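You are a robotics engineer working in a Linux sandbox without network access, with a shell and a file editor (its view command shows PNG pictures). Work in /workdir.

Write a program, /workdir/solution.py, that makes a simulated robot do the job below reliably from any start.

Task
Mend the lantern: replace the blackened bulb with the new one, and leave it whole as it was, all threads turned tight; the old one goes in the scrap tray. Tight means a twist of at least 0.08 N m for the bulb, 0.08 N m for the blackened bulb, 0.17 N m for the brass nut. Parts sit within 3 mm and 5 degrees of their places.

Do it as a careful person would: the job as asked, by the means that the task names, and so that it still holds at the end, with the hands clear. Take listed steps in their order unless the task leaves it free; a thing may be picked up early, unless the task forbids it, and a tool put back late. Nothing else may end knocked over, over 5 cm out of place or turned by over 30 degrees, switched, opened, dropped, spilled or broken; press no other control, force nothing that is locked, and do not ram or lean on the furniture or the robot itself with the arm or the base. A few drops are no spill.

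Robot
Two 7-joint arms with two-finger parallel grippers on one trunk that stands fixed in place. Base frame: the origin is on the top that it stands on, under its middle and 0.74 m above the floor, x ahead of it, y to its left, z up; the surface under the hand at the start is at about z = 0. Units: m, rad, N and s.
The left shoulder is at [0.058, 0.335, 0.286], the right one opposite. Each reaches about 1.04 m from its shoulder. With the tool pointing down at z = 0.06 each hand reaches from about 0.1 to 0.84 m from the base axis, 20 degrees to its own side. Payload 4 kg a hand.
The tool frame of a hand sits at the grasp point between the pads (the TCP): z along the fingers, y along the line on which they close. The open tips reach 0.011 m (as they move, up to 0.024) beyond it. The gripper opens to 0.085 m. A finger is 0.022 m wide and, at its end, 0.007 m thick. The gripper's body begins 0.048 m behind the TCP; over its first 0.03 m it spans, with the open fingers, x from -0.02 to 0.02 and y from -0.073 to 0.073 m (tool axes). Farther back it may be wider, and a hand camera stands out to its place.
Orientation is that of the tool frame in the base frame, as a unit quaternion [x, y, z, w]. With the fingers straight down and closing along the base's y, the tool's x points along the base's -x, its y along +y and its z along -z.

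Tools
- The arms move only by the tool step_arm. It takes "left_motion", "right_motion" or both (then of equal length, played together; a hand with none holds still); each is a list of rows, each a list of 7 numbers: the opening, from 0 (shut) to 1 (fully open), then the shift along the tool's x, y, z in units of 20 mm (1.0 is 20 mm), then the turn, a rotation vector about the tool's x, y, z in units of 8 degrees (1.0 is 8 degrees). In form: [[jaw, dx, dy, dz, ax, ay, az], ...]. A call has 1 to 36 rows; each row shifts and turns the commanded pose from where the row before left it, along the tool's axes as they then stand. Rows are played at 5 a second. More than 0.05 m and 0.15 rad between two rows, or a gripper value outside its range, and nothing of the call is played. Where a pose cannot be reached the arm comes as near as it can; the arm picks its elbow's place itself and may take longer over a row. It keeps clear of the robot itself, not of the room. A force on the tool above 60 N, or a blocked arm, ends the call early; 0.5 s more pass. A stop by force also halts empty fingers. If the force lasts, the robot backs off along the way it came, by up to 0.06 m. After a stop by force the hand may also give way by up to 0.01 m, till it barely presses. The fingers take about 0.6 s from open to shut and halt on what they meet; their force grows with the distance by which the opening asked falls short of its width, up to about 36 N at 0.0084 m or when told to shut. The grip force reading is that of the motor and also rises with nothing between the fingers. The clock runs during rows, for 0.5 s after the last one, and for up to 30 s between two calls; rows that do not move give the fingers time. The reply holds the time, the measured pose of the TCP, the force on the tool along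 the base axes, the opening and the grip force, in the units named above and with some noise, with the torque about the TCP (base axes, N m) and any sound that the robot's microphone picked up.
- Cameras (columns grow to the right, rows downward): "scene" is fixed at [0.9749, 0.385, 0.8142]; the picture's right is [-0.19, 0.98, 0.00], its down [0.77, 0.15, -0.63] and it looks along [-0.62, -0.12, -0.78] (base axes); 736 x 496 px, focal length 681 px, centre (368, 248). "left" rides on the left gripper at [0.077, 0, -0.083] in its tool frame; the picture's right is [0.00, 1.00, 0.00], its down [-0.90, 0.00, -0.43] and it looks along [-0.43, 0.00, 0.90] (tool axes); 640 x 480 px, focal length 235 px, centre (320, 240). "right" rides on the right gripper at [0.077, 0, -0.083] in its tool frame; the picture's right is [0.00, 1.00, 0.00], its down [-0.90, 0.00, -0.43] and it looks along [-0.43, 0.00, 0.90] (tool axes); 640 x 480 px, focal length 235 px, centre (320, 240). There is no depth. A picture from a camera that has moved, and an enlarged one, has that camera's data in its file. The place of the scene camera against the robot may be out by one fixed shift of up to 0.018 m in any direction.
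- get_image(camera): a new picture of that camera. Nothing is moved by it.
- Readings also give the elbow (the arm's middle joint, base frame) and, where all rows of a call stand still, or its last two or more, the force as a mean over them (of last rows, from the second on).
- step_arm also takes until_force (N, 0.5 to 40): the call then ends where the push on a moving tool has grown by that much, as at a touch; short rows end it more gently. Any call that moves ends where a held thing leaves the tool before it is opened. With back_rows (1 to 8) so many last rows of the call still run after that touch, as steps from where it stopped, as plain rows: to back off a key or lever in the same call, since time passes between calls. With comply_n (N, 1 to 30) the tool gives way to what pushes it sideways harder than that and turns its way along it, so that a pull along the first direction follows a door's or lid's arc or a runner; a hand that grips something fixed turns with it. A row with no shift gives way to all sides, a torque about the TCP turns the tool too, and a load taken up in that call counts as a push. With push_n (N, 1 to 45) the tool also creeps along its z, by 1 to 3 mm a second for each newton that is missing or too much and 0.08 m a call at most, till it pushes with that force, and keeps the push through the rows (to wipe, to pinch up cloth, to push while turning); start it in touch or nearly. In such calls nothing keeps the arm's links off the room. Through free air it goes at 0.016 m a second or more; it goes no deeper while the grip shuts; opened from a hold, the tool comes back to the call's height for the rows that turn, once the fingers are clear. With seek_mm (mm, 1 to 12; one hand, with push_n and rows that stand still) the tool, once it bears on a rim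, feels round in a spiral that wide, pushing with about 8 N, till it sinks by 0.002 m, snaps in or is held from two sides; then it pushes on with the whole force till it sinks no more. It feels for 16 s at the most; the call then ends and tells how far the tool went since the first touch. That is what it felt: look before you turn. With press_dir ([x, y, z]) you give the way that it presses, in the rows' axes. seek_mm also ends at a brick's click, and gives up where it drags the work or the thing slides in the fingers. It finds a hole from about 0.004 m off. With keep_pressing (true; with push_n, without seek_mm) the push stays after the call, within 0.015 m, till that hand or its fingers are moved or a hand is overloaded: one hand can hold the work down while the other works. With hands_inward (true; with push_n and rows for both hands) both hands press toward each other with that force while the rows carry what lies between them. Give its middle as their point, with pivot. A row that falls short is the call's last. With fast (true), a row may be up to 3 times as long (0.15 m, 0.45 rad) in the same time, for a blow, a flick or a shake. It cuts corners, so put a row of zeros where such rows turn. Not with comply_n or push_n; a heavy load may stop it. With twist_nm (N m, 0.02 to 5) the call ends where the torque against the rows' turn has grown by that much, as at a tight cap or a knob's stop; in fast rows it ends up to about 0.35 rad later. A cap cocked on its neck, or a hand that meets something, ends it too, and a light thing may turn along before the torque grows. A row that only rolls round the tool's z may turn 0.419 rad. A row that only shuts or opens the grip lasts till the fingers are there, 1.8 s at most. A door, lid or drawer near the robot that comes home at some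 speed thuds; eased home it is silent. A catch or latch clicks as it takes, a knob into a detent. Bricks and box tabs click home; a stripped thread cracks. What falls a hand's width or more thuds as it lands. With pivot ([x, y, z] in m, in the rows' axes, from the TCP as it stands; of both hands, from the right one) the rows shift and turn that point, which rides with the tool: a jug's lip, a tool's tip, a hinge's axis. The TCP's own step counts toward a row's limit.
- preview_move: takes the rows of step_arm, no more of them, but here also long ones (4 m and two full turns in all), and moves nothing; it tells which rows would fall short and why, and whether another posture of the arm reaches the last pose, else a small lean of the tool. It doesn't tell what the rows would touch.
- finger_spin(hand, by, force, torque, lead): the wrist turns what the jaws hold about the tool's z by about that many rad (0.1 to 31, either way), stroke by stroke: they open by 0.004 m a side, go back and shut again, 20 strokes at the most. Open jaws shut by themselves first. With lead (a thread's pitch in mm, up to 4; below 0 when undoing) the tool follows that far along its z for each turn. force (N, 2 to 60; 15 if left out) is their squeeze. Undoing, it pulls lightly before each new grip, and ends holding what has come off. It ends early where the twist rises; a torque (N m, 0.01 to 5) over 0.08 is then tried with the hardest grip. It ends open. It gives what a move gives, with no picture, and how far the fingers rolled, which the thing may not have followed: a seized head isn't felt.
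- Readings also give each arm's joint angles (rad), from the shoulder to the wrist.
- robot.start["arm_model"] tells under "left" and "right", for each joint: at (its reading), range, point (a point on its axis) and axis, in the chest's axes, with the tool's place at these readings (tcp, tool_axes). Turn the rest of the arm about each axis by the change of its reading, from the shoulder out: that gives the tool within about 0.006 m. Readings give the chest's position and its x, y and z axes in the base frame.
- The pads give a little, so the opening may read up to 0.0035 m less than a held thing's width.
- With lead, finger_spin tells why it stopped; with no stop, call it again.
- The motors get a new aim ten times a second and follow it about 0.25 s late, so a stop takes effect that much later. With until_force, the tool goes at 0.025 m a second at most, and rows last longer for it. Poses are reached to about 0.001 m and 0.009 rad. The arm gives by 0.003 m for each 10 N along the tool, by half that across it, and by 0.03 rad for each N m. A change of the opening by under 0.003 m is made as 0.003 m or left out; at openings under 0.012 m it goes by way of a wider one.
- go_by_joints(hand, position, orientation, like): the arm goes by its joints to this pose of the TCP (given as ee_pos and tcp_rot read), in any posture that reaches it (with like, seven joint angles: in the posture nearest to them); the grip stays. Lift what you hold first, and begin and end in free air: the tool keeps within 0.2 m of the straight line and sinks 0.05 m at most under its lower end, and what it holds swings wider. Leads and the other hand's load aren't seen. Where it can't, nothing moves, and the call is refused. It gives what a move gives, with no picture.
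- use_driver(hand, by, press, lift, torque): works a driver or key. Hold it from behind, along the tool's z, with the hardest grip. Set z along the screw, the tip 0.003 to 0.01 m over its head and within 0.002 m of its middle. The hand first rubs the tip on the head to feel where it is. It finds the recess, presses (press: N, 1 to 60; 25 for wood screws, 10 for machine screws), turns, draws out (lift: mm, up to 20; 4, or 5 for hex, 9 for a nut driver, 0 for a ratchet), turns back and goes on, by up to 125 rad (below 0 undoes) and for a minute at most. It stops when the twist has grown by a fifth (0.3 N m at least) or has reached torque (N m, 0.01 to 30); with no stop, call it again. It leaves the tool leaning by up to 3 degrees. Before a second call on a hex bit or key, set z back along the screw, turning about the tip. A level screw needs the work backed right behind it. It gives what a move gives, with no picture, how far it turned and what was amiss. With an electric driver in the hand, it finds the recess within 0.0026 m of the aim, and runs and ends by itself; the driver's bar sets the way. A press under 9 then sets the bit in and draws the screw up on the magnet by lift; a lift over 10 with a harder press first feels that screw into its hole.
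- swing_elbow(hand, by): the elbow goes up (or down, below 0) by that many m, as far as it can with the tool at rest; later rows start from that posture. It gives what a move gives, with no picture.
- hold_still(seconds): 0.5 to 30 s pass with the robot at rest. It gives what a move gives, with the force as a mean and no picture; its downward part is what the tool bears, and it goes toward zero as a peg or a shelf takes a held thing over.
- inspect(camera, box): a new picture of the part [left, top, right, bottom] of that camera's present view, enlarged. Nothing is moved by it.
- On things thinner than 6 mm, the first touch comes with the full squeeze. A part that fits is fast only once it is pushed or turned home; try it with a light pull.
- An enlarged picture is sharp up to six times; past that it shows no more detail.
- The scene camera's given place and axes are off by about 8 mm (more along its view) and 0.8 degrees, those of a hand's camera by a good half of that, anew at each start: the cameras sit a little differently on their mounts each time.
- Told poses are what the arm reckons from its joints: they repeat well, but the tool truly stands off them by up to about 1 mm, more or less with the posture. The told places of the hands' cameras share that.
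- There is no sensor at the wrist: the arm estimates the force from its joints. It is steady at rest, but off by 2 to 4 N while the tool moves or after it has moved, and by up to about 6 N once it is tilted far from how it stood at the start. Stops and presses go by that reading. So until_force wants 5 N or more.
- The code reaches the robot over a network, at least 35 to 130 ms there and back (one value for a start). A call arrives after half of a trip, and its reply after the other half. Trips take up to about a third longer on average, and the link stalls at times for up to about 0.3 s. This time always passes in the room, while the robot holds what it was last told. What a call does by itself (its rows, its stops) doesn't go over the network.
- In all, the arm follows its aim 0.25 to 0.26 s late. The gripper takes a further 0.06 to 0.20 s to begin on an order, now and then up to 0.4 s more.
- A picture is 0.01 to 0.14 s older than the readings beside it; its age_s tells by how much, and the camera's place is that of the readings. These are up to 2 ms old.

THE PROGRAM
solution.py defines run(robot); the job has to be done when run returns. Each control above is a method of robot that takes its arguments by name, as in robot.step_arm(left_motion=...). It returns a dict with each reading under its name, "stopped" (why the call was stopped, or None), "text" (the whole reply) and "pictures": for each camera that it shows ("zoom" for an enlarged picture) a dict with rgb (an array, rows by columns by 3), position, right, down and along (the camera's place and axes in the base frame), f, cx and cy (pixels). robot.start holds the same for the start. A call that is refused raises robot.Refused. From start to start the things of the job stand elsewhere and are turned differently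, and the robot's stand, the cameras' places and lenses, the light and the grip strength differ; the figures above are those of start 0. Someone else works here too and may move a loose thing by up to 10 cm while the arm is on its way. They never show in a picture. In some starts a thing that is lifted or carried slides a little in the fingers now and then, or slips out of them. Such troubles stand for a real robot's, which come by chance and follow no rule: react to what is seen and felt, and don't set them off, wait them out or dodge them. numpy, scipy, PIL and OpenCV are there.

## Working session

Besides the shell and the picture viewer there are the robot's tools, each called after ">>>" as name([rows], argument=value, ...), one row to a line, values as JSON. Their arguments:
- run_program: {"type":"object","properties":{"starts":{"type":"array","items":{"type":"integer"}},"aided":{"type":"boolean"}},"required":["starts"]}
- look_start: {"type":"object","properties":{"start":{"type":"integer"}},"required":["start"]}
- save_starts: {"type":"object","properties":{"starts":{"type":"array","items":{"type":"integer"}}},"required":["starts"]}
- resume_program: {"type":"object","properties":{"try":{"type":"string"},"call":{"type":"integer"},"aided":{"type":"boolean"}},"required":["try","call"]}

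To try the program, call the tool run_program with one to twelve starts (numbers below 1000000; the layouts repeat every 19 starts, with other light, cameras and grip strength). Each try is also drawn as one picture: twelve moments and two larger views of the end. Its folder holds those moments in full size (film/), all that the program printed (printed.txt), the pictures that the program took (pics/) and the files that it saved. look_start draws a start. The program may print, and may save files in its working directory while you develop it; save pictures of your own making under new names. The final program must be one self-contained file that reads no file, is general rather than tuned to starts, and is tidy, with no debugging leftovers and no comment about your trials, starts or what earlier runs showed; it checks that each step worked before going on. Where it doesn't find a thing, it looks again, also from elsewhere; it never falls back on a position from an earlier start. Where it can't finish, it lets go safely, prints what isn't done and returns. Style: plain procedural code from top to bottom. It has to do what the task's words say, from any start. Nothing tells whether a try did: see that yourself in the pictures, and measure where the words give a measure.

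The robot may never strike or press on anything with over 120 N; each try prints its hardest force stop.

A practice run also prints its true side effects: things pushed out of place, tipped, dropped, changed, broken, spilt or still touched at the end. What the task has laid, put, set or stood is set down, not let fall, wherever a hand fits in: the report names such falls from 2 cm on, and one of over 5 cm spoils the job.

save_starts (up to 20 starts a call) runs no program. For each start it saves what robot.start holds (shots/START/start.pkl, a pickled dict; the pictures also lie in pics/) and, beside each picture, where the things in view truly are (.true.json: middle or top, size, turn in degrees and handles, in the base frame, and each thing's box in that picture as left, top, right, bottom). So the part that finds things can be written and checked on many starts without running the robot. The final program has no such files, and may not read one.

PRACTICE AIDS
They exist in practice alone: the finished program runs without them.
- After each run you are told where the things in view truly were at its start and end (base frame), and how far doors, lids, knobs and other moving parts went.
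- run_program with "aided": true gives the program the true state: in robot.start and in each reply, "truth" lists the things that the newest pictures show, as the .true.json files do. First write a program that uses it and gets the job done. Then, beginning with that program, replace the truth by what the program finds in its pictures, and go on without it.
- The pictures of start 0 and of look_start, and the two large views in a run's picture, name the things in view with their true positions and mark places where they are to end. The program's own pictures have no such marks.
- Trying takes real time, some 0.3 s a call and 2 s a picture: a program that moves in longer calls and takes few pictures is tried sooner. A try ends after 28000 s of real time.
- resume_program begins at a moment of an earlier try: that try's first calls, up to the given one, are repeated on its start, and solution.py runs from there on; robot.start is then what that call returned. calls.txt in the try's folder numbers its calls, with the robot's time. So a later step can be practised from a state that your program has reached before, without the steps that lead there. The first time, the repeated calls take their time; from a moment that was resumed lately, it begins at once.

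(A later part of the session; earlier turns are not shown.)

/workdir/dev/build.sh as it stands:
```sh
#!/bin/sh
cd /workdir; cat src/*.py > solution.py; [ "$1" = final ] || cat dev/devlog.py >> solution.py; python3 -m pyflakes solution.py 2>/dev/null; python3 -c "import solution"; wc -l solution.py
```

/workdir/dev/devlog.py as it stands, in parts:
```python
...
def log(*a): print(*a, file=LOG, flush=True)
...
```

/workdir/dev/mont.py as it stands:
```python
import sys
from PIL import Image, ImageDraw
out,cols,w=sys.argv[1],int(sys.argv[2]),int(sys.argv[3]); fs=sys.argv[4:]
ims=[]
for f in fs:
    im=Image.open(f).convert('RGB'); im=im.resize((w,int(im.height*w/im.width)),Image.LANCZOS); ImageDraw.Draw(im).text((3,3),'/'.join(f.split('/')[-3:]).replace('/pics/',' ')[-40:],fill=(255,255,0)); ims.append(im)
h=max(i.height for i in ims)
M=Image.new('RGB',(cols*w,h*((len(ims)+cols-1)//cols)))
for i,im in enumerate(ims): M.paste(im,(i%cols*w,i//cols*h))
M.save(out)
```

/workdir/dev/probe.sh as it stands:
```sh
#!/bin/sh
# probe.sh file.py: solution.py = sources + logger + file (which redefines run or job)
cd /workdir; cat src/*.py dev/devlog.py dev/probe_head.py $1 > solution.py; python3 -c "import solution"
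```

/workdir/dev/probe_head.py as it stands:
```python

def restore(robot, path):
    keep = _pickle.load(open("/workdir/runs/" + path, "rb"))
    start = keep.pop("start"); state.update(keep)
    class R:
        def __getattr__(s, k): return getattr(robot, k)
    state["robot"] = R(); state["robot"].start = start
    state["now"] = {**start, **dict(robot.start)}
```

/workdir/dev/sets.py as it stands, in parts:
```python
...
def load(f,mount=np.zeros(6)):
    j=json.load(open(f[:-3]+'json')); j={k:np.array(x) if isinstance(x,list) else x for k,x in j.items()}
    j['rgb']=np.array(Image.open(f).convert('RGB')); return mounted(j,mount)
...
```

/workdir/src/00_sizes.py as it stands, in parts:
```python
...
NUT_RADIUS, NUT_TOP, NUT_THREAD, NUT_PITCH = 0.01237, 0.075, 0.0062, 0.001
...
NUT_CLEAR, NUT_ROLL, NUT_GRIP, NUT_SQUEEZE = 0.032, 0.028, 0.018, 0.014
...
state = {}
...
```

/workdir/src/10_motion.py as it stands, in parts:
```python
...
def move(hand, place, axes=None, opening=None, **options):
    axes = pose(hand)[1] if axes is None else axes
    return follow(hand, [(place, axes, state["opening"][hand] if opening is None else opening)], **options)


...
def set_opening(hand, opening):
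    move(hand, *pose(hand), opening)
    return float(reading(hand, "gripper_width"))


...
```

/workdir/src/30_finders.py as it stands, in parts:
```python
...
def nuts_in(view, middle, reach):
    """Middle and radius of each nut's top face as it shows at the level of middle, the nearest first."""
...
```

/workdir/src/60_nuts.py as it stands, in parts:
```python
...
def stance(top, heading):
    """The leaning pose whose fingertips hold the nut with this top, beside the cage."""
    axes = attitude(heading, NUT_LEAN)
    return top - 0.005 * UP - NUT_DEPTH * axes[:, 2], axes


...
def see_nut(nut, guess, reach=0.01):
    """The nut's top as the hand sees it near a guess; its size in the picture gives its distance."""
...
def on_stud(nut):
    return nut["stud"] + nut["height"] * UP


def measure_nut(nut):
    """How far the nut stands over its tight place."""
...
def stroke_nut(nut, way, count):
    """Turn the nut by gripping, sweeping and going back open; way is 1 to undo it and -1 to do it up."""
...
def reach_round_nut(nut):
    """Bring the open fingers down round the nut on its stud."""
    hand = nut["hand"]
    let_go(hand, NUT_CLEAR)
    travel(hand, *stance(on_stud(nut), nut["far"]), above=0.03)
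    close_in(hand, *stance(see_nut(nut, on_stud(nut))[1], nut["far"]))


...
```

>>> run_program(starts=[215,216,217,218,219,220,221,222,223,224,225,228])

```text
start 215: the program ran to its end; ended at 1278 s after 583 calls; force stops 0; side effects: none; picture: runs/059_start215/film.png
truly, at the start (base frame, m): glass globe middle [0.389, 0.248, 0.103], turned 45.0 degrees; wire cage middle [0.389, 0.248, 0.12], turned 45.0 degrees; bulb middle [0.61, 0.212, 0.016], turned -99.0 degrees; brass nut middle [0.342, 0.201, 0.067], turned 45.0 degrees; brass nut middle [0.436, 0.294, 0.067], turned 45.0 degrees; blackened bulb middle [0.389, 0.248, 0.098], turned 45.0 degrees; scrap tray top [0.515, 0.459, 0.004], turned -150.0 degrees; leaflet middle [0.253, 0.561, 0.133], turned 55.0 degrees; scrap tray middle [0.515, 0.459, 0.015], turned 30.0 degrees; bulb block middle [0.651, 0.395, 0.012], turned 68.0 degrees
truly, at the end (base frame, m): glass globe middle [0.389, 0.247, 0.103], turned 45.0 degrees; wire cage middle [0.389, 0.248, 0.12], turned 45.0 degrees; bulb middle [0.389, 0.248, 0.098], turned -85.0 degrees; brass nut middle [0.342, 0.201, 0.067], turned 33.0 degrees; brass nut middle [0.436, 0.294, 0.067], turned 134.0 degrees; blackened bulb middle [0.528, 0.457, 0.021], turned 33.0 degrees; scrap tray top [0.515, 0.459, 0.004], turned -150.0 degrees; leaflet middle [0.253, 0.561, 0.133], turned 55.0 degrees; scrap tray middle [0.515, 0.459, 0.015], turned 30.0 degrees
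Trying again: the new bulb has to be laid where it is easier to take.
The lantern is mended.

start 216: the program ran to its end; ended at 1386 s after 626 calls; force stops 0; side effects: none; picture: runs/059_start216/film.png
truly, at the start (base frame, m): glass globe middle [0.247, -0.389, 0.103], turned -45.0 degrees; wire cage middle [0.247, -0.389, 0.12], turned -45.0 degrees; bulb middle [0.229, -0.595, 0.016], turned 74.0 degrees; brass nut middle [0.201, -0.342, 0.067], turned -45.0 degrees; brass nut middle [0.294, -0.436, 0.067], turned -45.0 degrees; blackened bulb middle [0.247, -0.389, 0.098], turned -45.0 degrees; scrap tray top [0.523, -0.555, 0.004], turned 142.0 degrees; leaflet middle [0.477, -0.215, 0.133], turned -53.0 degrees; scrap tray middle [0.523, -0.555, 0.015], turned -38.0 degrees; bulb block middle [0.392, -0.625, 0.012], turned -27.0 degrees
truly, at the end (base frame, m): glass globe middle [0.248, -0.389, 0.103], turned -45.0 degrees; wire cage middle [0.246, -0.389, 0.12], turned -45.0 degrees; bulb middle [0.247, -0.389, 0.098], turned -91.0 degrees; brass nut middle [0.201, -0.342, 0.067], turned 174.0 degrees; brass nut middle [0.294, -0.436, 0.067], turned 20.0 degrees; blackened bulb middle [0.52, -0.551, 0.021], turned 102.0 degrees; scrap tray top [0.523, -0.555, 0.004], turned 142.0 degrees; leaflet middle [0.477, -0.215, 0.133], turned -53.0 degrees; bulb block middle [0.392, -0.625, 0.012], turned -27.0 degrees; scrap tray middle [0.523, -0.555, 0.015], turned -38.0 degrees
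The lantern is mended.

start 217: the program ran to its end; ended at 1399 s after 632 calls; force stops 0; side effects: none; picture: runs/059_start217/film.png
truly, at the start (base frame, m): glass globe middle [0.247, -0.389, 0.103], turned -45.0 degrees; wire cage middle [0.247, -0.389, 0.12], turned -45.0 degrees; bulb middle [0.276, -0.586, 0.016], turned 62.0 degrees; brass nut middle [0.201, -0.342, 0.067], turned -45.0 degrees; brass nut middle [0.294, -0.436, 0.067], turned -45.0 degrees; blackened bulb middle [0.247, -0.389, 0.098], turned -45.0 degrees; scrap tray top [0.521, -0.462, 0.004], turned 111.0 degrees; leaflet middle [0.38, -0.1, 0.133], turned -50.0 degrees; scrap tray middle [0.521, -0.462, 0.015], turned -69.0 degrees; bulb block middle [0.342, -0.681, 0.012], turned -43.0 degrees
truly, at the end (base frame, m): glass globe middle [0.248, -0.39, 0.103], turned -46.0 degrees; wire cage middle [0.247, -0.389, 0.12], turned -45.0 degrees; bulb middle [0.247, -0.389, 0.098], turned 15.0 degrees; brass nut middle [0.201, -0.342, 0.067], turned 58.0 degrees; brass nut middle [0.294, -0.436, 0.067], turned 152.0 degrees; blackened bulb middle [0.518, -0.456, 0.021], turned 112.0 degrees; scrap tray top [0.521, -0.462, 0.004], turned 111.0 degrees; leaflet middle [0.38, -0.1, 0.133], turned -50.0 degrees; scrap tray middle [0.521, -0.462, 0.015], turned -69.0 degrees; bulb block middle [0.342, -0.681, 0.012], turned -43.0 degrees
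Trying again: the new bulb has to be laid where it is easier to take.
The lantern is mended.

start 218: the program ran to its end; ended at 1606 s after 506 calls; force stops 0; side effects: none; picture: runs/059_start218/film.png
truly, at the start (base frame, m): glass globe middle [0.247, -0.389, 0.103], turned -45.0 degrees; wire cage middle [0.247, -0.389, 0.12], turned -45.0 degrees; bulb middle [0.21, -0.576, 0.016], turned -37.0 degrees; brass nut middle [0.201, -0.342, 0.067], turned -45.0 degrees; brass nut middle [0.294, -0.436, 0.067], turned -45.0 degrees; blackened bulb middle [0.247, -0.389, 0.098], turned -45.0 degrees; scrap tray top [0.517, -0.557, 0.004], turned 155.0 degrees; bulb block middle [0.405, -0.649, 0.012], turned -48.0 degrees; scrap tray middle [0.517, -0.557, 0.015], turned -25.0 degrees; leaflet middle [0.394, -0.202, 0.133], turned -48.0 degrees
truly, at the end (base frame, m): glass globe middle [0.247, -0.389, 0.103], turned -45.0 degrees; wire cage middle [0.248, -0.388, 0.12], turned -45.0 degrees; bulb middle [0.21, -0.576, 0.016], turned -37.0 degrees; brass nut middle [0.238, -0.315, 0.064], turned 23.0 degrees; brass nut middle [0.294, -0.436, 0.067], turned -133.0 degrees; blackened bulb middle [0.247, -0.389, 0.098], turned -45.0 degrees; scrap tray top [0.517, -0.557, 0.004], turned 155.0 degrees; bulb block middle [0.405, -0.649, 0.012], turned -48.0 degrees; scrap tray middle [0.517, -0.557, 0.015], turned -25.0 degrees; leaflet middle [0.394, -0.202, 0.133], turned -48.0 degrees
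Trying again: the left hand lost what it held.
Trying again: the right hand lost what it held.
Stopped: a nut does not come off. Not done: taking off the far nut, taking off the cage, taking off the globe, laying the blackened bulb in the tray, screwing the new bulb tight, putting back the globe, putting back the cage, screwing the far nut tight, screwing the near nut tight.

start 219: the program ran to its end; ended at 1325 s after 584 calls; force stops 0; side effects: none; picture: runs/059_start219/film.png
truly, at the start (base frame, m): glass globe middle [0.247, -0.389, 0.103], turned -45.0 degrees; wire cage middle [0.247, -0.389, 0.12], turned -45.0 degrees; bulb middle [0.209, -0.601, 0.016], turned -66.0 degrees; brass nut middle [0.201, -0.342, 0.067], turned -45.0 degrees; brass nut middle [0.294, -0.436, 0.067], turned -45.0 degrees; blackened bulb middle [0.247, -0.389, 0.098], turned -45.0 degrees; scrap tray top [0.512, -0.569, 0.004], turned 140.0 degrees; leaflet middle [0.508, -0.195, 0.133], turned -33.0 degrees; bulb block middle [0.381, -0.65, 0.012], turned -32.0 degrees; scrap tray middle [0.512, -0.569, 0.015], turned -40.0 degrees
truly, at the end (base frame, m): glass globe middle [0.249, -0.389, 0.103], turned -46.0 degrees; wire cage middle [0.247, -0.39, 0.12], turned -45.0 degrees; bulb middle [0.247, -0.389, 0.098], turned -109.0 degrees; brass nut middle [0.201, -0.342, 0.067], turned 3.0 degrees; brass nut middle [0.294, -0.436, 0.067], turned -5.0 degrees; blackened bulb middle [0.526, -0.576, 0.02], turned 126.0 degrees; scrap tray top [0.512, -0.569, 0.004], turned 140.0 degrees; bulb block middle [0.381, -0.65, 0.012], turned -32.0 degrees; scrap tray middle [0.512, -0.569, 0.015], turned -40.0 degrees
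The lantern is mended.

start 220: the program ran to its end; ended at 1261 s after 556 calls; force stops 0; side effects: none; picture: runs/059_start220/film.png
truly, at the start (base frame, m): glass globe middle [0.247, -0.389, 0.103], turned -45.0 degrees; wire cage middle [0.247, -0.389, 0.12], turned -45.0 degrees; bulb middle [0.423, -0.732, 0.016], turned -70.0 degrees; brass nut middle [0.201, -0.342, 0.067], turned -45.0 degrees; brass nut middle [0.294, -0.436, 0.067], turned -45.0 degrees; blackened bulb middle [0.247, -0.389, 0.098], turned -45.0 degrees; scrap tray top [0.459, -0.515, 0.004], turned 136.0 degrees; bulb block middle [0.319, -0.621, 0.012], turned -23.0 degrees; scrap tray middle [0.459, -0.515, 0.015], turned -44.0 degrees; leaflet middle [0.47, -0.226, 0.133], turned -39.0 degrees
truly, at the end (base frame, m): glass globe middle [0.248, -0.39, 0.103], turned -45.0 degrees; wire cage middle [0.248, -0.39, 0.12], turned -45.0 degrees; bulb middle [0.247, -0.389, 0.098], turned -111.0 degrees; brass nut middle [0.201, -0.342, 0.067], turned 89.0 degrees; brass nut middle [0.294, -0.436, 0.067], turned 105.0 degrees; blackened bulb middle [0.447, -0.508, 0.02], turned -54.0 degrees; scrap tray top [0.459, -0.515, 0.004], turned 136.0 degrees; bulb block middle [0.319, -0.621, 0.012], turned -23.0 degrees; scrap tray middle [0.459, -0.515, 0.015], turned -44.0 degrees; leaflet middle [0.47, -0.226, 0.133], turned -39.0 degrees
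The lantern is mended.

start 221: the program ran to its end; ended at 1327 s after 616 calls; force stops 0; side effects: none; picture: runs/059_start221/film.png
truly, at the start (base frame, m): glass globe middle [0.247, -0.389, 0.103], turned -45.0 degrees; wire cage middle [0.247, -0.389, 0.12], turned -45.0 degrees; bulb middle [0.242, -0.6, 0.016], turned -94.0 degrees; brass nut middle [0.201, -0.342, 0.067], turned -45.0 degrees; brass nut middle [0.294, -0.436, 0.067], turned -45.0 degrees; blackened bulb middle [0.247, -0.389, 0.098], turned -45.0 degrees; scrap tray top [0.467, -0.507, 0.004], turned 150.0 degrees; leaflet middle [0.45, -0.158, 0.133], turned -53.0 degrees; scrap tray middle [0.467, -0.507, 0.015], turned -30.0 degrees; bulb block middle [0.328, -0.665, 0.012], turned -84.0 degrees
truly, at the end (base frame, m): glass globe middle [0.247, -0.389, 0.103], turned -45.0 degrees; wire cage middle [0.248, -0.389, 0.12], turned -45.0 degrees; bulb middle [0.247, -0.389, 0.098], turned -48.0 degrees; brass nut middle [0.201, -0.342, 0.067], turned 175.0 degrees; brass nut middle [0.294, -0.436, 0.067], turned 9.0 degrees; blackened bulb middle [0.477, -0.51, 0.021], turned -107.0 degrees; scrap tray top [0.467, -0.507, 0.004], turned 150.0 degrees; scrap tray middle [0.467, -0.507, 0.015], turned -30.0 degrees; bulb block middle [0.328, -0.665, 0.012], turned -84.0 degrees; leaflet middle [0.45, -0.158, 0.133], turned -53.0 degrees
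Trying again: a nut does not go onto its stud.
The lantern is mended.

start 222: the program ran to its end; ended at 1321 s after 597 calls; force stops 0; side effects: none; picture: runs/059_start222/film.png
truly, at the start (base frame, m): glass globe middle [0.247, -0.389, 0.103], turned -45.0 degrees; wire cage middle [0.247, -0.389, 0.12], turned -45.0 degrees; bulb middle [0.291, -0.592, 0.016], turned -20.0 degrees; brass nut middle [0.201, -0.342, 0.067], turned -45.0 degrees; brass nut middle [0.294, -0.436, 0.067], turned -45.0 degrees; blackened bulb middle [0.247, -0.389, 0.098], turned -45.0 degrees; scrap tray top [0.469, -0.53, 0.004], turned -72.0 degrees; leaflet middle [0.547, -0.232, 0.133], turned -37.0 degrees; scrap tray middle [0.469, -0.53, 0.015], turned 108.0 degrees; bulb block middle [0.367, -0.638, 0.012], turned -58.0 degrees
truly, at the end (base frame, m): glass globe middle [0.248, -0.389, 0.103], turned -45.0 degrees; wire cage middle [0.247, -0.389, 0.12], turned -45.0 degrees; bulb middle [0.247, -0.389, 0.098], turned -82.0 degrees; brass nut middle [0.201, -0.342, 0.067], turned 95.0 degrees; brass nut middle [0.294, -0.436, 0.067], turned 45.0 degrees; blackened bulb middle [0.474, -0.538, 0.021], turned -98.0 degrees; scrap tray top [0.469, -0.53, 0.004], turned -72.0 degrees; leaflet middle [0.547, -0.232, 0.133], turned -37.0 degrees; scrap tray middle [0.469, -0.53, 0.015], turned 108.0 degrees; bulb block middle [0.367, -0.638, 0.012], turned -58.0 degrees
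Trying again: the new bulb has to be laid where it is easier to take.
The lantern is mended.

start 223: the program ran to its end; ended at 1319 s after 628 calls; force stops 0; side effects: none; picture: runs/059_start223/film.png
truly, at the start (base frame, m): glass globe middle [0.247, -0.389, 0.103], turned -45.0 degrees; wire cage middle [0.247, -0.389, 0.12], turned -45.0 degrees; bulb middle [0.377, -0.521, 0.016], turned 101.0 degrees; brass nut middle [0.201, -0.342, 0.067], turned -45.0 degrees; brass nut middle [0.294, -0.436, 0.067], turned -45.0 degrees; blackened bulb middle [0.247, -0.389, 0.098], turned -45.0 degrees; scrap tray top [0.542, -0.496, 0.004], turned 131.0 degrees; bulb block middle [0.308, -0.631, 0.012], turned -55.0 degrees; leaflet middle [0.389, -0.169, 0.133], turned -29.0 degrees; scrap tray middle [0.542, -0.496, 0.015], turned -49.0 degrees
truly, at the end (base frame, m): glass globe middle [0.247, -0.389, 0.103], turned -51.0 degrees; wire cage middle [0.248, -0.389, 0.12], turned -45.0 degrees; bulb middle [0.247, -0.389, 0.098], turned -102.0 degrees; brass nut middle [0.201, -0.342, 0.067], turned -6.0 degrees; brass nut middle [0.294, -0.436, 0.067], turned 81.0 degrees; blackened bulb middle [0.55, -0.499, 0.021], turned -49.0 degrees; scrap tray top [0.542, -0.496, 0.004], turned 131.0 degrees; bulb block middle [0.308, -0.631, 0.012], turned -55.0 degrees; leaflet middle [0.389, -0.169, 0.133], turned -29.0 degrees; scrap tray middle [0.542, -0.496, 0.015], turned -49.0 degrees
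Trying again: a part catches on the way to its seat.
The lantern is mended.

start 224: the program ran to its end; ended at 1374 s after 620 calls; force stops 0; side effects: none; picture: runs/059_start224/film.png
truly, at the start (base frame, m): glass globe middle [0.247, -0.389, 0.103], turned -45.0 degrees; wire cage middle [0.247, -0.389, 0.12], turned -45.0 degrees; bulb middle [0.203, -0.575, 0.016], turned -179.0 degrees; brass nut middle [0.201, -0.342, 0.067], turned -45.0 degrees; brass nut middle [0.294, -0.436, 0.067], turned -45.0 degrees; blackened bulb middle [0.247, -0.389, 0.098], turned -45.0 degrees; scrap tray top [0.443, -0.472, 0.004], turned 134.0 degrees; leaflet middle [0.487, -0.21, 0.133], turned -54.0 degrees; scrap tray middle [0.443, -0.472, 0.015], turned -46.0 degrees; bulb block middle [0.399, -0.633, 0.012], turned -55.0 degrees
truly, at the end (base frame, m): glass globe middle [0.248, -0.388, 0.103], turned -45.0 degrees; wire cage middle [0.248, -0.388, 0.12], turned -45.0 degrees; bulb middle [0.247, -0.389, 0.098], turned -68.0 degrees; brass nut middle [0.201, -0.342, 0.067], turned -5.0 degrees; brass nut middle [0.294, -0.436, 0.067], turned -26.0 degrees; blackened bulb middle [0.434, -0.467, 0.021], turned 122.0 degrees; scrap tray top [0.443, -0.472, 0.004], turned 134.0 degrees; scrap tray middle [0.443, -0.472, 0.015], turned -46.0 degrees; leaflet middle [0.487, -0.21, 0.133], turned -54.0 degrees; bulb block middle [0.399, -0.633, 0.012], turned -55.0 degrees
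The lantern is mended.

start 225: the program ran to its end; ended at 1237 s after 554 calls; force stops 0; side effects: none; picture: runs/059_start225/film.png
truly, at the start (base frame, m): glass globe middle [0.247, -0.389, 0.103], turned -45.0 degrees; wire cage middle [0.247, -0.389, 0.12], turned -45.0 degrees; bulb middle [0.26, -0.656, 0.016], turned -124.0 degrees; brass nut middle [0.201, -0.342, 0.067], turned -45.0 degrees; brass nut middle [0.294, -0.436, 0.067], turned -45.0 degrees; blackened bulb middle [0.247, -0.389, 0.098], turned -45.0 degrees; scrap tray top [0.538, -0.536, 0.004], turned 126.0 degrees; leaflet middle [0.374, -0.194, 0.133], turned -34.0 degrees; scrap tray middle [0.538, -0.536, 0.015], turned -54.0 degrees; bulb block middle [0.364, -0.611, 0.012], turned -54.0 degrees
truly, at the end (base frame, m): glass globe middle [0.248, -0.39, 0.103], turned -45.0 degrees; wire cage middle [0.247, -0.39, 0.12], turned -45.0 degrees; bulb middle [0.247, -0.389, 0.098], turned -74.0 degrees; brass nut middle [0.201, -0.342, 0.067], turned 78.0 degrees; brass nut middle [0.294, -0.436, 0.067], turned 79.0 degrees; blackened bulb middle [0.523, -0.531, 0.021], turned -55.0 degrees; scrap tray top [0.538, -0.536, 0.004], turned 126.0 degrees; leaflet middle [0.374, -0.194, 0.133], turned -34.0 degrees; bulb block middle [0.364, -0.611, 0.012], turned -54.0 degrees; scrap tray middle [0.538, -0.536, 0.015], turned -54.0 degrees
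The lantern is mended.

start 228: the program ran to its end; ended at 1214 s after 559 calls; force stops 0; side effects: none; picture: runs/059_start228/film.png
truly, at the start (base frame, m): glass globe middle [0.389, 0.248, 0.103], turned 45.0 degrees; wire cage middle [0.389, 0.248, 0.12], turned 45.0 degrees; bulb middle [0.488, 0.386, 0.016], turned 7.0 degrees; brass nut middle [0.342, 0.201, 0.067], turned 45.0 degrees; brass nut middle [0.436, 0.294, 0.067], turned 45.0 degrees; blackened bulb middle [0.389, 0.248, 0.098], turned 45.0 degrees; scrap tray top [0.567, 0.527, 0.004], turned -126.0 degrees; leaflet middle [0.277, 0.534, 0.133], turned 40.0 degrees; scrap tray middle [0.567, 0.527, 0.015], turned 54.0 degrees; bulb block middle [0.565, 0.313, 0.012], turned 70.0 degrees
truly, at the end (base frame, m): glass globe middle [0.389, 0.249, 0.103], turned 45.0 degrees; wire cage middle [0.389, 0.248, 0.12], turned 45.0 degrees; bulb middle [0.389, 0.248, 0.098], turned -65.0 degrees; brass nut middle [0.342, 0.201, 0.067], turned -140.0 degrees; brass nut middle [0.436, 0.294, 0.067], turned 37.0 degrees; blackened bulb middle [0.565, 0.516, 0.021], turned -15.0 degrees; scrap tray top [0.567, 0.527, 0.004], turned -126.0 degrees; leaflet middle [0.277, 0.534, 0.133], turned 40.0 degrees; scrap tray middle [0.567, 0.527, 0.015], turned 54.0 degrees; bulb block middle [0.565, 0.313, 0.012], turned 70.0 degrees
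The lantern is mended.
```

```bash
cd /workdir; D=runs/059_start218; ls $D; cat $D/printed.txt | cut -c1-200; ls $D/pics | grep png | tr '\n' ' '; echo; awk 'NR>125 && NR<300 {printf "%s:%s:%s ", $1,$2,substr($4,1,4)}' $D/calls.txt
```

```text
calls.txt
film
film.png
pics
printed.txt
solution.py
Trying again: the left hand lost what it held.
Trying again: the right hand lost what it held.
Stopped: a nut does not come off. Not done: taking off the far nut, taking off the cage, taking off the globe, laying the blackened bulb in the tray, screwing the new bulb tight, putting back the glob
000_left.png 000_right.png 000_scene.png 010_scene.png 011_left.png 012_right.png 017_right.png 018_zoom.png 022_zoom.png 025_zoom.png 028_zoom.png 032_zoom.png 035_zoom.png 038_right.png 042_right.png 045_right.png 051_zoom.png 055_zoom.png 058_zoom.png 062_zoom.png 065_zoom.png 071_zoom.png 074_zoom.png 080_zoom.png 102_zoom.png 114_zoom.png 124_zoom.png 148_zoom.png 160_zoom.png 165_zoom.png 173_zoom.png 182_zoom.png 186_zoom.png 196_zoom.png 200_zoom.png 204_zoom.png 222_zoom.png 241_zoom.png 259_zoom.png 276_zoom.png 297_zoom.png 322_zoom.png 346_zoom.png 370_zoom.png 394_zoom.png 417_zoom.png 441_zoom.png 464_zoom.png 487_zoom.png 510_zoom.png 534_zoom.png 557_zoom.png 
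126:243.9:step 127:245.5:hold 128:246.7:step 129:246.8:prev 130:248.0:step 131:249.4:step 132:250.6:step 133:250.7:insp 134:250.9:prev 135:252.1:step 136:253.0:step 137:254.2:step 138:254.3:insp 139:255.2:step 140:256.8:step 141:257.8:step 142:260.0:step 143:261.6:step 144:262.6:step 145:263.6:step 146:263.6:insp 147:263.8:prev 148:264.6:step 149:268.5:step 150:269.7:step 151:269.9:prev 152:275.8:step 153:277.2:step 154:277.3:insp 155:278.1:step 156:279.9:step 157:280.0:insp 158:280.8:step 159:283.1:step 160:284.6:hold 161:285.5:step 162:289.1:swin 163:289.2:prev 164:290.4:step 165:291.8:step 166:293.0:step 167:293.1:insp 168:293.9:step 169:295.7:step 170:295.8:insp 171:296.6:step 172:307.2:step 173:308.0:step 174:308.1:insp 175:309.2:step 176:310.5:step 177:317.3:step 178:318.1:step 179:324.9:step 180:325.6:step 181:332.4:step 182:333.2:step 183:340.1:step 184:340.9:step 185:347.6:step 186:348.4:step 187:352.8:step 188:354.1:step 189:355.3:step 190:355.4:insp 191:356.7:step 192:358.0:step 193:364.8:step 194:365.6:step 195:372.4:step 196:373.2:step 197:380.0:step 198:380.8:step 199:387.6:step 200:388.4:step 201:395.2:step 202:396.0:step 203:400.4:step 204:401.7:step 205:402.7:step 206:402.8:insp 207:403.8:step 208:405.1:step 209:411.9:step 210:412.7:step 211:419.5:step 212:420.3:step 213:427.1:step 214:427.9:step 215:434.7:step 216:435.5:step 217:442.3:step 218:443.1:step 219:447.5:step 220:448.8:step 221:449.8:step 222:449.9:insp 223:450.9:step 224:452.2:step 225:459.0:step 226:459.8:step 227:466.6:step 228:467.4:step 229:474.2:step 230:475.0:step 231:481.8:step 232:482.6:step 233:489.4:step 234:490.2:step 235:494.6:step 236:495.4:step 237:496.4:step 238:496.5:insp 239:497.3:step 240:507.5:step 241:508.3:step 242:518.5:step 243:519.3:step 244:529.9:step 245:530.7:step 246:541.1:step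 247:541.9:step 248:551.3:step 249:552.1:step 250:561.5:step 251:562.3:step 252:571.9:step 253:572.7:step 254:582.3:step 255:583.1:step 256:583.2:insp 257:584.0:step 258:585.0:step 259:586.5:step 260:588.0:step 261:588.8:step 262:599.1:step 263:599.9:step 264:610.4:step 265:611.1:step 266:621.5:step 267:622.3:step 268:632.3:step 269:633.2:step 270:643.6:step 271:644.4:step 272:654.8:step 273:655.6:step 274:666.0:step 275:666.8:step 276:677.3:step 277:678.1:step 278:678.2:insp 279:679.0:step 280:680.2:step 281:681.7:step 282:683.2:step 283:684.0:step 284:693.2:step 285:694.0:step 286:703.3:step 287:704.1:step 288:714.7:step 289:715.5:step 290:726.0:step 291:726.8:step 292:736.0:step 293:736.8:step 294:747.1:step 295:748.0:step 296:758.4:step 297:759.1:step 298:769.5:step 299:770.4:step 
```

```bash
cd /workdir; P=runs/059_start218/pics; python3 dev/mont.py /tmp/a.png 4 400 $(for n in 196 200 204 222 241 259 276 297 322 346 464 557; do echo $P/${n}_zoom.png; done); dev/build.sh final; cat > /tmp/n4.py <<'E'
import sys; sys.path.insert(0,'/workdir/dev')
from sets import *
for n in (182,186,196,200,204,222,241,259,276,297,322,346,370,464,557):
    v=load('runs/059_start218/pics/%d_zoom.png'%n); g=np.array([0.294,-0.436,0.075])
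    print(n,v['place'],[(t,round(r,5),(v['place']+(t-v['place'])*NUT_RADIUS/r)) for t,r in nuts_in(v,g,0.02)])
E
python3 /tmp/n4.py
```

```text
1833 solution.py
182 [ 0.2903 -0.3883  0.2177] [(array([ 0.2945, -0.4363,  0.075 ]), np.float64(0.0121), array([ 0.2946, -0.4374,  0.0718]))]
186 [ 0.2913 -0.3883  0.1875] [(array([ 0.2945, -0.4359,  0.075 ]), np.float64(0.01202), array([ 0.2945, -0.4372,  0.0717]))]
196 [ 0.2913 -0.3882  0.2171] [(array([ 0.2942, -0.4356,  0.075 ]), np.float64(0.01208), array([ 0.2942, -0.4367,  0.0716]))]
200 [ 0.2918 -0.3884  0.1876] [(array([ 0.2945, -0.4352,  0.075 ]), np.float64(0.01199), array([ 0.2946, -0.4367,  0.0714]))]
204 [ 0.2919 -0.3878  0.1876] [(array([ 0.2945, -0.4353,  0.075 ]), np.float64(0.012), array([ 0.2946, -0.4368,  0.0715]))]
222 [ 0.2916 -0.3874  0.1881] [(array([ 0.2943, -0.4355,  0.075 ]), np.float64(0.012), array([ 0.2943, -0.437 ,  0.0715]))]
241 [ 0.292  -0.3881  0.1875] [(array([ 0.2945, -0.4353,  0.075 ]), np.float64(0.01198), array([ 0.2946, -0.4368,  0.0713]))]
259 [ 0.2922 -0.3865  0.188 ] [(array([ 0.2945, -0.4352,  0.075 ]), np.float64(0.01199), array([ 0.2946, -0.4367,  0.0714]))]
276 [ 0.2911 -0.3885  0.1876] [(array([ 0.2947, -0.4353,  0.075 ]), np.float64(0.01199), array([ 0.2948, -0.4368,  0.0714]))]
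297 [ 0.292  -0.3887  0.1876] [(array([ 0.2946, -0.4355,  0.075 ]), np.float64(0.01197), array([ 0.2946, -0.437 ,  0.0713]))]
322 [ 0.2921 -0.388   0.1877] [(array([ 0.2947, -0.4354,  0.075 ]), np.float64(0.01199), array([ 0.2947, -0.4369,  0.0715]))]
346 [ 0.2926 -0.3885  0.1884] [(array([ 0.2944, -0.4356,  0.075 ]), np.float64(0.012), array([ 0.2944, -0.4371,  0.0715]))]
370 [ 0.2914 -0.3869  0.1867] [(array([ 0.2943, -0.4353,  0.075 ]), np.float64(0.01199), array([ 0.2944, -0.4368,  0.0715]))]
464 [ 0.2921 -0.3885  0.1877] [(array([ 0.2944, -0.4352,  0.075 ]), np.float64(0.01197), array([ 0.2945, -0.4368,  0.0713]))]
557 [ 0.2925 -0.3885  0.1889] [(array([ 0.2944, -0.4353,  0.075 ]), np.float64(0.012), array([ 0.2945, -0.4368,  0.0715]))]
```

View /tmp/a.png

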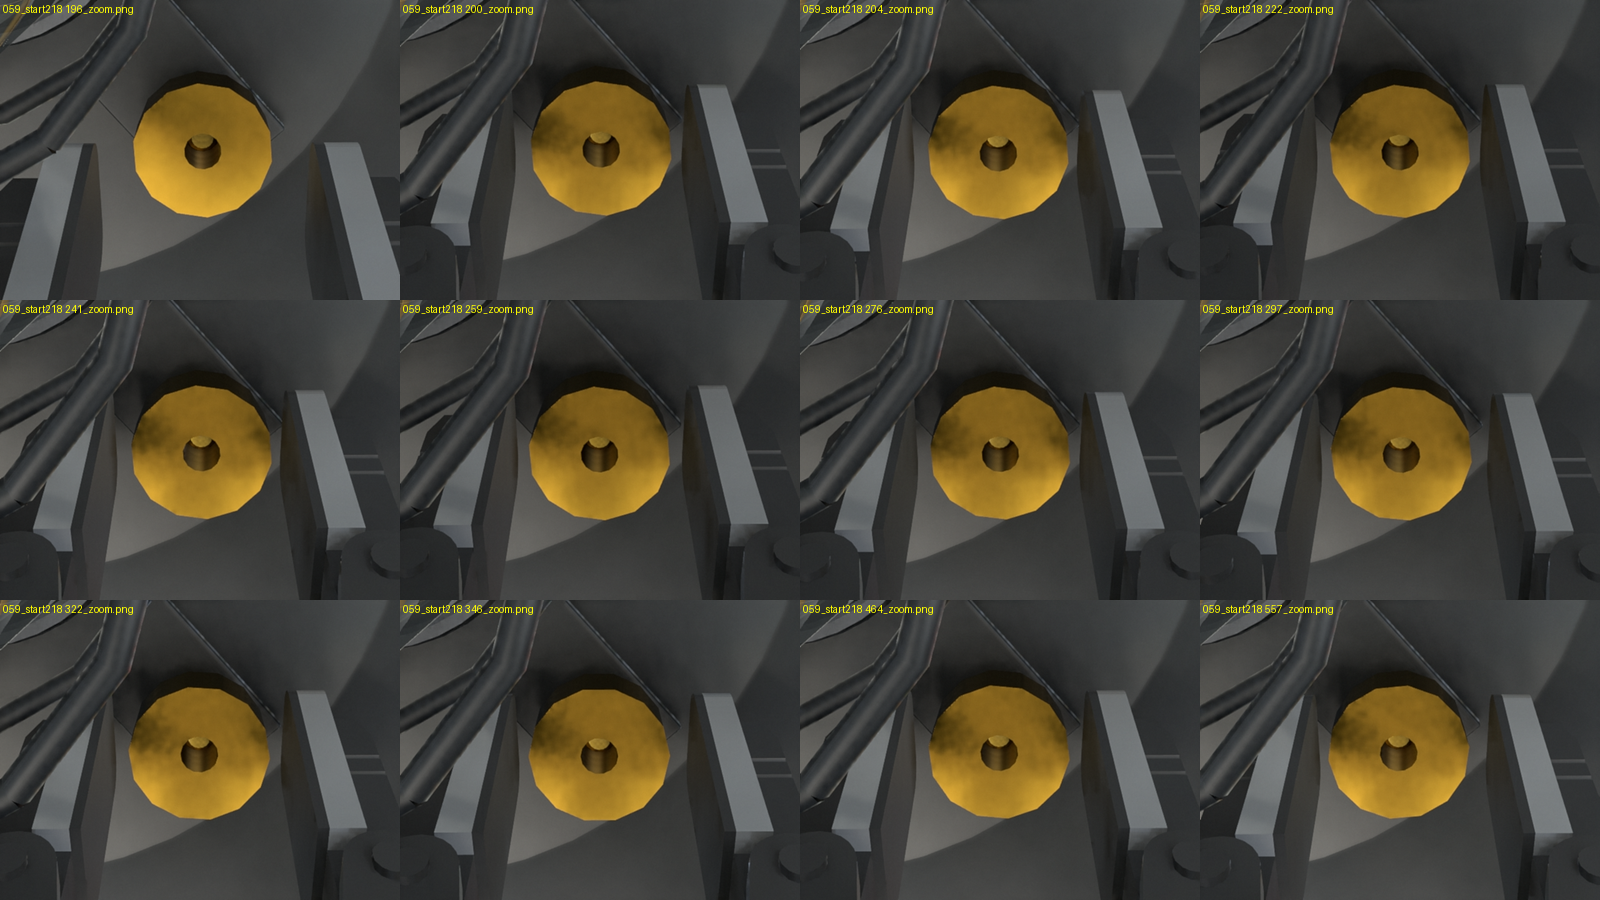

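```bash
cd /workdir; cat > /tmp/p2.py <<'E'

_logged = command
def command(control, **arguments):
    if state.get("calls", 0) > 212: raise SystemExit
    return _logged(control, **arguments)
_run = run
def run(robot):
    try: _run(robot)
    except SystemExit: print("cut")
E
dev/probe.sh /tmp/p2.py; cat dev/tight.py | head -30; grep -l "lost what it held" runs/0[4-5]*/log.txt | while read f; do grep -H "RAISE take_off_nut" $f | cut -c1-220; done
```

```text
import re,glob,sys,numpy as np
for d in sorted(sum([glob.glob('runs/%s_start*'%r) for r in sys.argv[1:]],[])):
    L=open(d+'/log.txt').read().split('\n'); out=''; yaw={}
    for i,l in enumerate(L):
        dy=0
        for k,y in re.findall(r'\{(nut\d) \[[^]]*\] y(-?\d+)',l):
            if k in yaw and 'hand[' in l: dy=(int(y)-yaw[k]+180)%360-180
            yaw[k]=int(y)
        if l.startswith('## put_back_nut'): out+='\n   '
        if re.match(r'\d+ tighten_nut',l) and 'set_opening<tighten' in L[i-1] and int(re.search(r'w[\d.]+/(\d+)',l).group(1))>15:
            M=float(re.search(r' M(-?[\d.]+)',l).group(1))-float(re.search(r' M(-?[\d.]+)',L[i-1]).group(1))
            st=re.search(r'row (\d)',l); g=re.search(r'w[\d.]+/(\d+)',L[i-1]).group(1)
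            out+=' %s:%d'%('S'+st.group(1) if st else '%.2f'%M,-dy)
    print(d[5:],'grip',g,'\n'.join(x[:170] for x in out.split('\n')))
```

>>> run_program(starts=[218], aided=true)

```text
start 218: the program ran to its end; ended at 458 s after 213 calls; force stops 0; side effects: lantern globe is still touched; picture: runs/060_start218/film.png
truly, at the start (base frame, m): glass globe middle [0.247, -0.389, 0.103], turned -45.0 degrees; wire cage middle [0.247, -0.389, 0.12], turned -45.0 degrees; bulb middle [0.21, -0.576, 0.016], turned -37.0 degrees; brass nut middle [0.201, -0.342, 0.067], turned -45.0 degrees; brass nut middle [0.294, -0.436, 0.067], turned -45.0 degrees; blackened bulb middle [0.247, -0.389, 0.098], turned -45.0 degrees; scrap tray top [0.517, -0.557, 0.004], turned 155.0 degrees; bulb block middle [0.405, -0.649, 0.012], turned -48.0 degrees; scrap tray middle [0.517, -0.557, 0.015], turned -25.0 degrees; leaflet middle [0.394, -0.202, 0.133], turned -48.0 degrees
truly, at the end (base frame, m): glass globe middle [0.128, -0.038, 0.135], turned 49.0 degrees; wire cage middle [0.511, -0.787, 0.064], turned -139.0 degrees; bulb middle [0.21, -0.576, 0.016], turned -37.0 degrees; brass nut middle [0.238, -0.315, 0.064], turned 22.0 degrees; brass nut middle [0.256, -0.462, 0.064], turned 80.0 degrees; blackened bulb middle [0.247, -0.389, 0.098], turned -45.0 degrees; scrap tray top [0.517, -0.557, 0.004], turned 155.0 degrees; leaflet middle [0.394, -0.202, 0.133], turned -48.0 degrees
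cut
```

```bash
cd /workdir; d=$(ls -d runs/*_start218 | tail -1); grep -n "^##\|RAISE" $d/log.txt; awk '/## take_off_nut/{n++} n>=3' $d/log.txt | cut -c1-250 | head -100
```

```text
1:## prepare at call 0 t0
30:## take_off_nut at call 41 t36
118:## take_off_nut at call 122 t241
191:## take_off_cage at call 184 t410
207:## take_off_globe at call 201 t437
```

```bash
cd /workdir; awk '/## take_off_nut/{n++} n>=2' runs/060_start218/log.txt | cut -c1-220 | head -24; cat > /tmp/p3.py <<'E'

def run(robot):
    restore(robot, "060_start218/state_122_take_off_nut.pkl")
    state["working"] = "right"; state["opening"]["right"] = NUT_GRIP
    log([ (t["name"], t["centre"], t["yaw"]) for t in robot.start.get("truth", []) if "nut" in t["name"]], robot.start["text"])
    nut = state["nuts"][1]; hand = "right"
    reach_round_nut(nut)
    _, nut["stud"], nut["radius"] = see_nut(nut, nut["stud"])
    for opening, ends in ((NUT_GRIP, (nut["near"], nut["far"])),) * 3 + ((NUT_SQUEEZE, (nut["nearest"], nut["far"])),) * 4:
        sweep = [stance(on_stud(nut), heading) for heading in np.linspace(*sorted(ends), 4)]
        move(hand, *sweep[0], NUT_CLEAR)
        for each in sweep:
            try: move(hand, *each, opening)
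            except Slipped as e: log(e)
        set_opening(hand, NUT_CLEAR)
    measure_nut(nut)
    stroke_nut(nut, 1, 4); measure_nut(nut)
E
dev/probe.sh /tmp/p3.py
```

```text
## take_off_nut at call 122 t241
124 command<try_travel<travel_to_any l t242 236.2 -312.0 134.8 y118 l15 F[-3  0  2] M-0.15 w31.5/0 e-7
125 command<try_travel<travel_to_any l t247 284.9 103.2 381.5 y135 l0 F[0 0 0] M-0.15 w31.5/0 e1
126 command<set_opening<let_go r t248 322.4 -893.0 221.1 y115 l0 F[1 0 0] M-0.07 w31.9/0 e-34
128 command<try_travel<travel_to_any r t254 294.0 -441.3 219.2 y-87 l15 F[ 2 -1  0] M0.10 w31.9/0 e-65
129 command<try_travel<travel_to_any r t255 294.1 -438.9 118.0 y-87 l15 F[0 0 0] M0.00 w31.9/0 e-62
130 pic
  = see_nut ([ 0.2949 -0.4363  0.0747], [ 0.2949 -0.4362  0.075 ], 0.01235)
131 command<close_in<reach_round_nut r t256 294.7 -442.0 118.0 y-87 l15 F[0 0 0] M-0.06 w31.9/0 e-62
132 command<close_in<reach_round_nut r t258 295.2 -441.1 87.7 y-87 l15 F[0 0 0] M0.05 w31.9/0 e-61
133 pic
  = see_nut ([ 0.2947 -0.4362  0.0745], [ 0.2947 -0.436   0.075 ], 0.01232)
134 command<stroke_nut<undo_nut r t259 295.2 -441.2 89.4 y-87 l15 F[1 1 0] M0.02 w31.9/0 e-62
135 command<stroke_nut<undo_nut r t270 295.6 -440.7 88.9 y-87 l15 F[0 0 0] M-0.12 w31.5/0 e-62 {nut1 [ 294 -436   67] y34 t0 hand[-1.  -1.4 22.4]}
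136 command<keep_elbow_up<measure_nut r t273 295.0 -440.7 88.6 y-87 l15 F[ 1  0 -1] M0.03 w31.5/0 e-4 q[-0.8  0.4 -0.1  2.3 -0.2  0.6  2.5] !right hand out of reach, approached as far as the arm can: row 1
137 command<measure_nut<undo_nut r t274 295.1 -440.8 88.5 y-87 l15 F[ 1  0 -1] M0.02 w31.5/0 e-4
138 pic
  = see_nut ([ 0.2948 -0.4359  0.075 ], [ 0.2948 -0.4359  0.075 ], 0.01232)
  = measure_nut -0.00001
139 command<roll_nut<undo_nut r t275 297.1 -441.3 88.9 y-70 l15 F[ 1  0 -1] M-0.10 w31.5/0 e-6
140 command<roll_nut<undo_nut r t277 299.1 -448.9 87.8 y-70 l15 F[1 1 0] M-0.04 w27.5/0 e-6
141 command<roll_nut<undo_nut r t284 299.2 -449.2 87.8 y-70 l15 F[0 1 0] M0.14 w27.5/0 e-5 {nut1 [ 294 -436   68] y-75 t0 hand[ 8.6 -0.3 22.8]}
142 command<roll_nut<undo_nut r t284 299.0 -449.2 89.1 y-70 l15 F[ 0  1 -1] M0.01 w27.5/0 e-6
143 command<roll_nut<undo_nut r t291 299.9 -448.2 88.3 y-70 l15 F[ 0  1 -1] M-0.08 w27.5/0 e-6 {nut1 [ 294 -436   69] y171 t0 hand[ 8.  -1.5 22.1]}
```

>>> resume_program(try="059_start218", call=160, aided=true)

```text
start 218: the program ran to its end; ended at 359 s after 58 calls; force stops 0; side effects: none; picture: runs/061_start218/film.png
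truly, at the start (base frame, m): glass globe middle [0.247, -0.389, 0.103], turned -45.0 degrees; wire cage middle [0.247, -0.389, 0.12], turned -45.0 degrees; bulb middle [0.21, -0.576, 0.016], turned -37.0 degrees; brass nut middle [0.201, -0.342, 0.067], turned -45.0 degrees; brass nut middle [0.294, -0.436, 0.067], turned -45.0 degrees; blackened bulb middle [0.247, -0.389, 0.098], turned -45.0 degrees; scrap tray top [0.517, -0.557, 0.004], turned 155.0 degrees; bulb block middle [0.405, -0.649, 0.012], turned -48.0 degrees; scrap tray middle [0.517, -0.557, 0.015], turned -25.0 degrees; leaflet middle [0.394, -0.202, 0.133], turned -48.0 degrees
truly, at the end (base frame, m): glass globe middle [0.247, -0.389, 0.103], turned -45.0 degrees; wire cage middle [0.248, -0.388, 0.12], turned -45.0 degrees; bulb middle [0.21, -0.576, 0.016], turned -37.0 degrees; brass nut middle [0.238, -0.315, 0.064], turned 23.0 degrees; brass nut middle [0.294, -0.436, 0.067], turned -169.0 degrees; blackened bulb middle [0.247, -0.389, 0.098], turned -45.0 degrees; scrap tray top [0.517, -0.557, 0.004], turned 155.0 degrees; bulb block middle [0.405, -0.649, 0.012], turned -48.0 degrees; leaflet middle [0.394, -0.202, 0.133], turned -48.0 degrees; scrap tray middle [0.517, -0.557, 0.015], turned -25.0 degrees
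```

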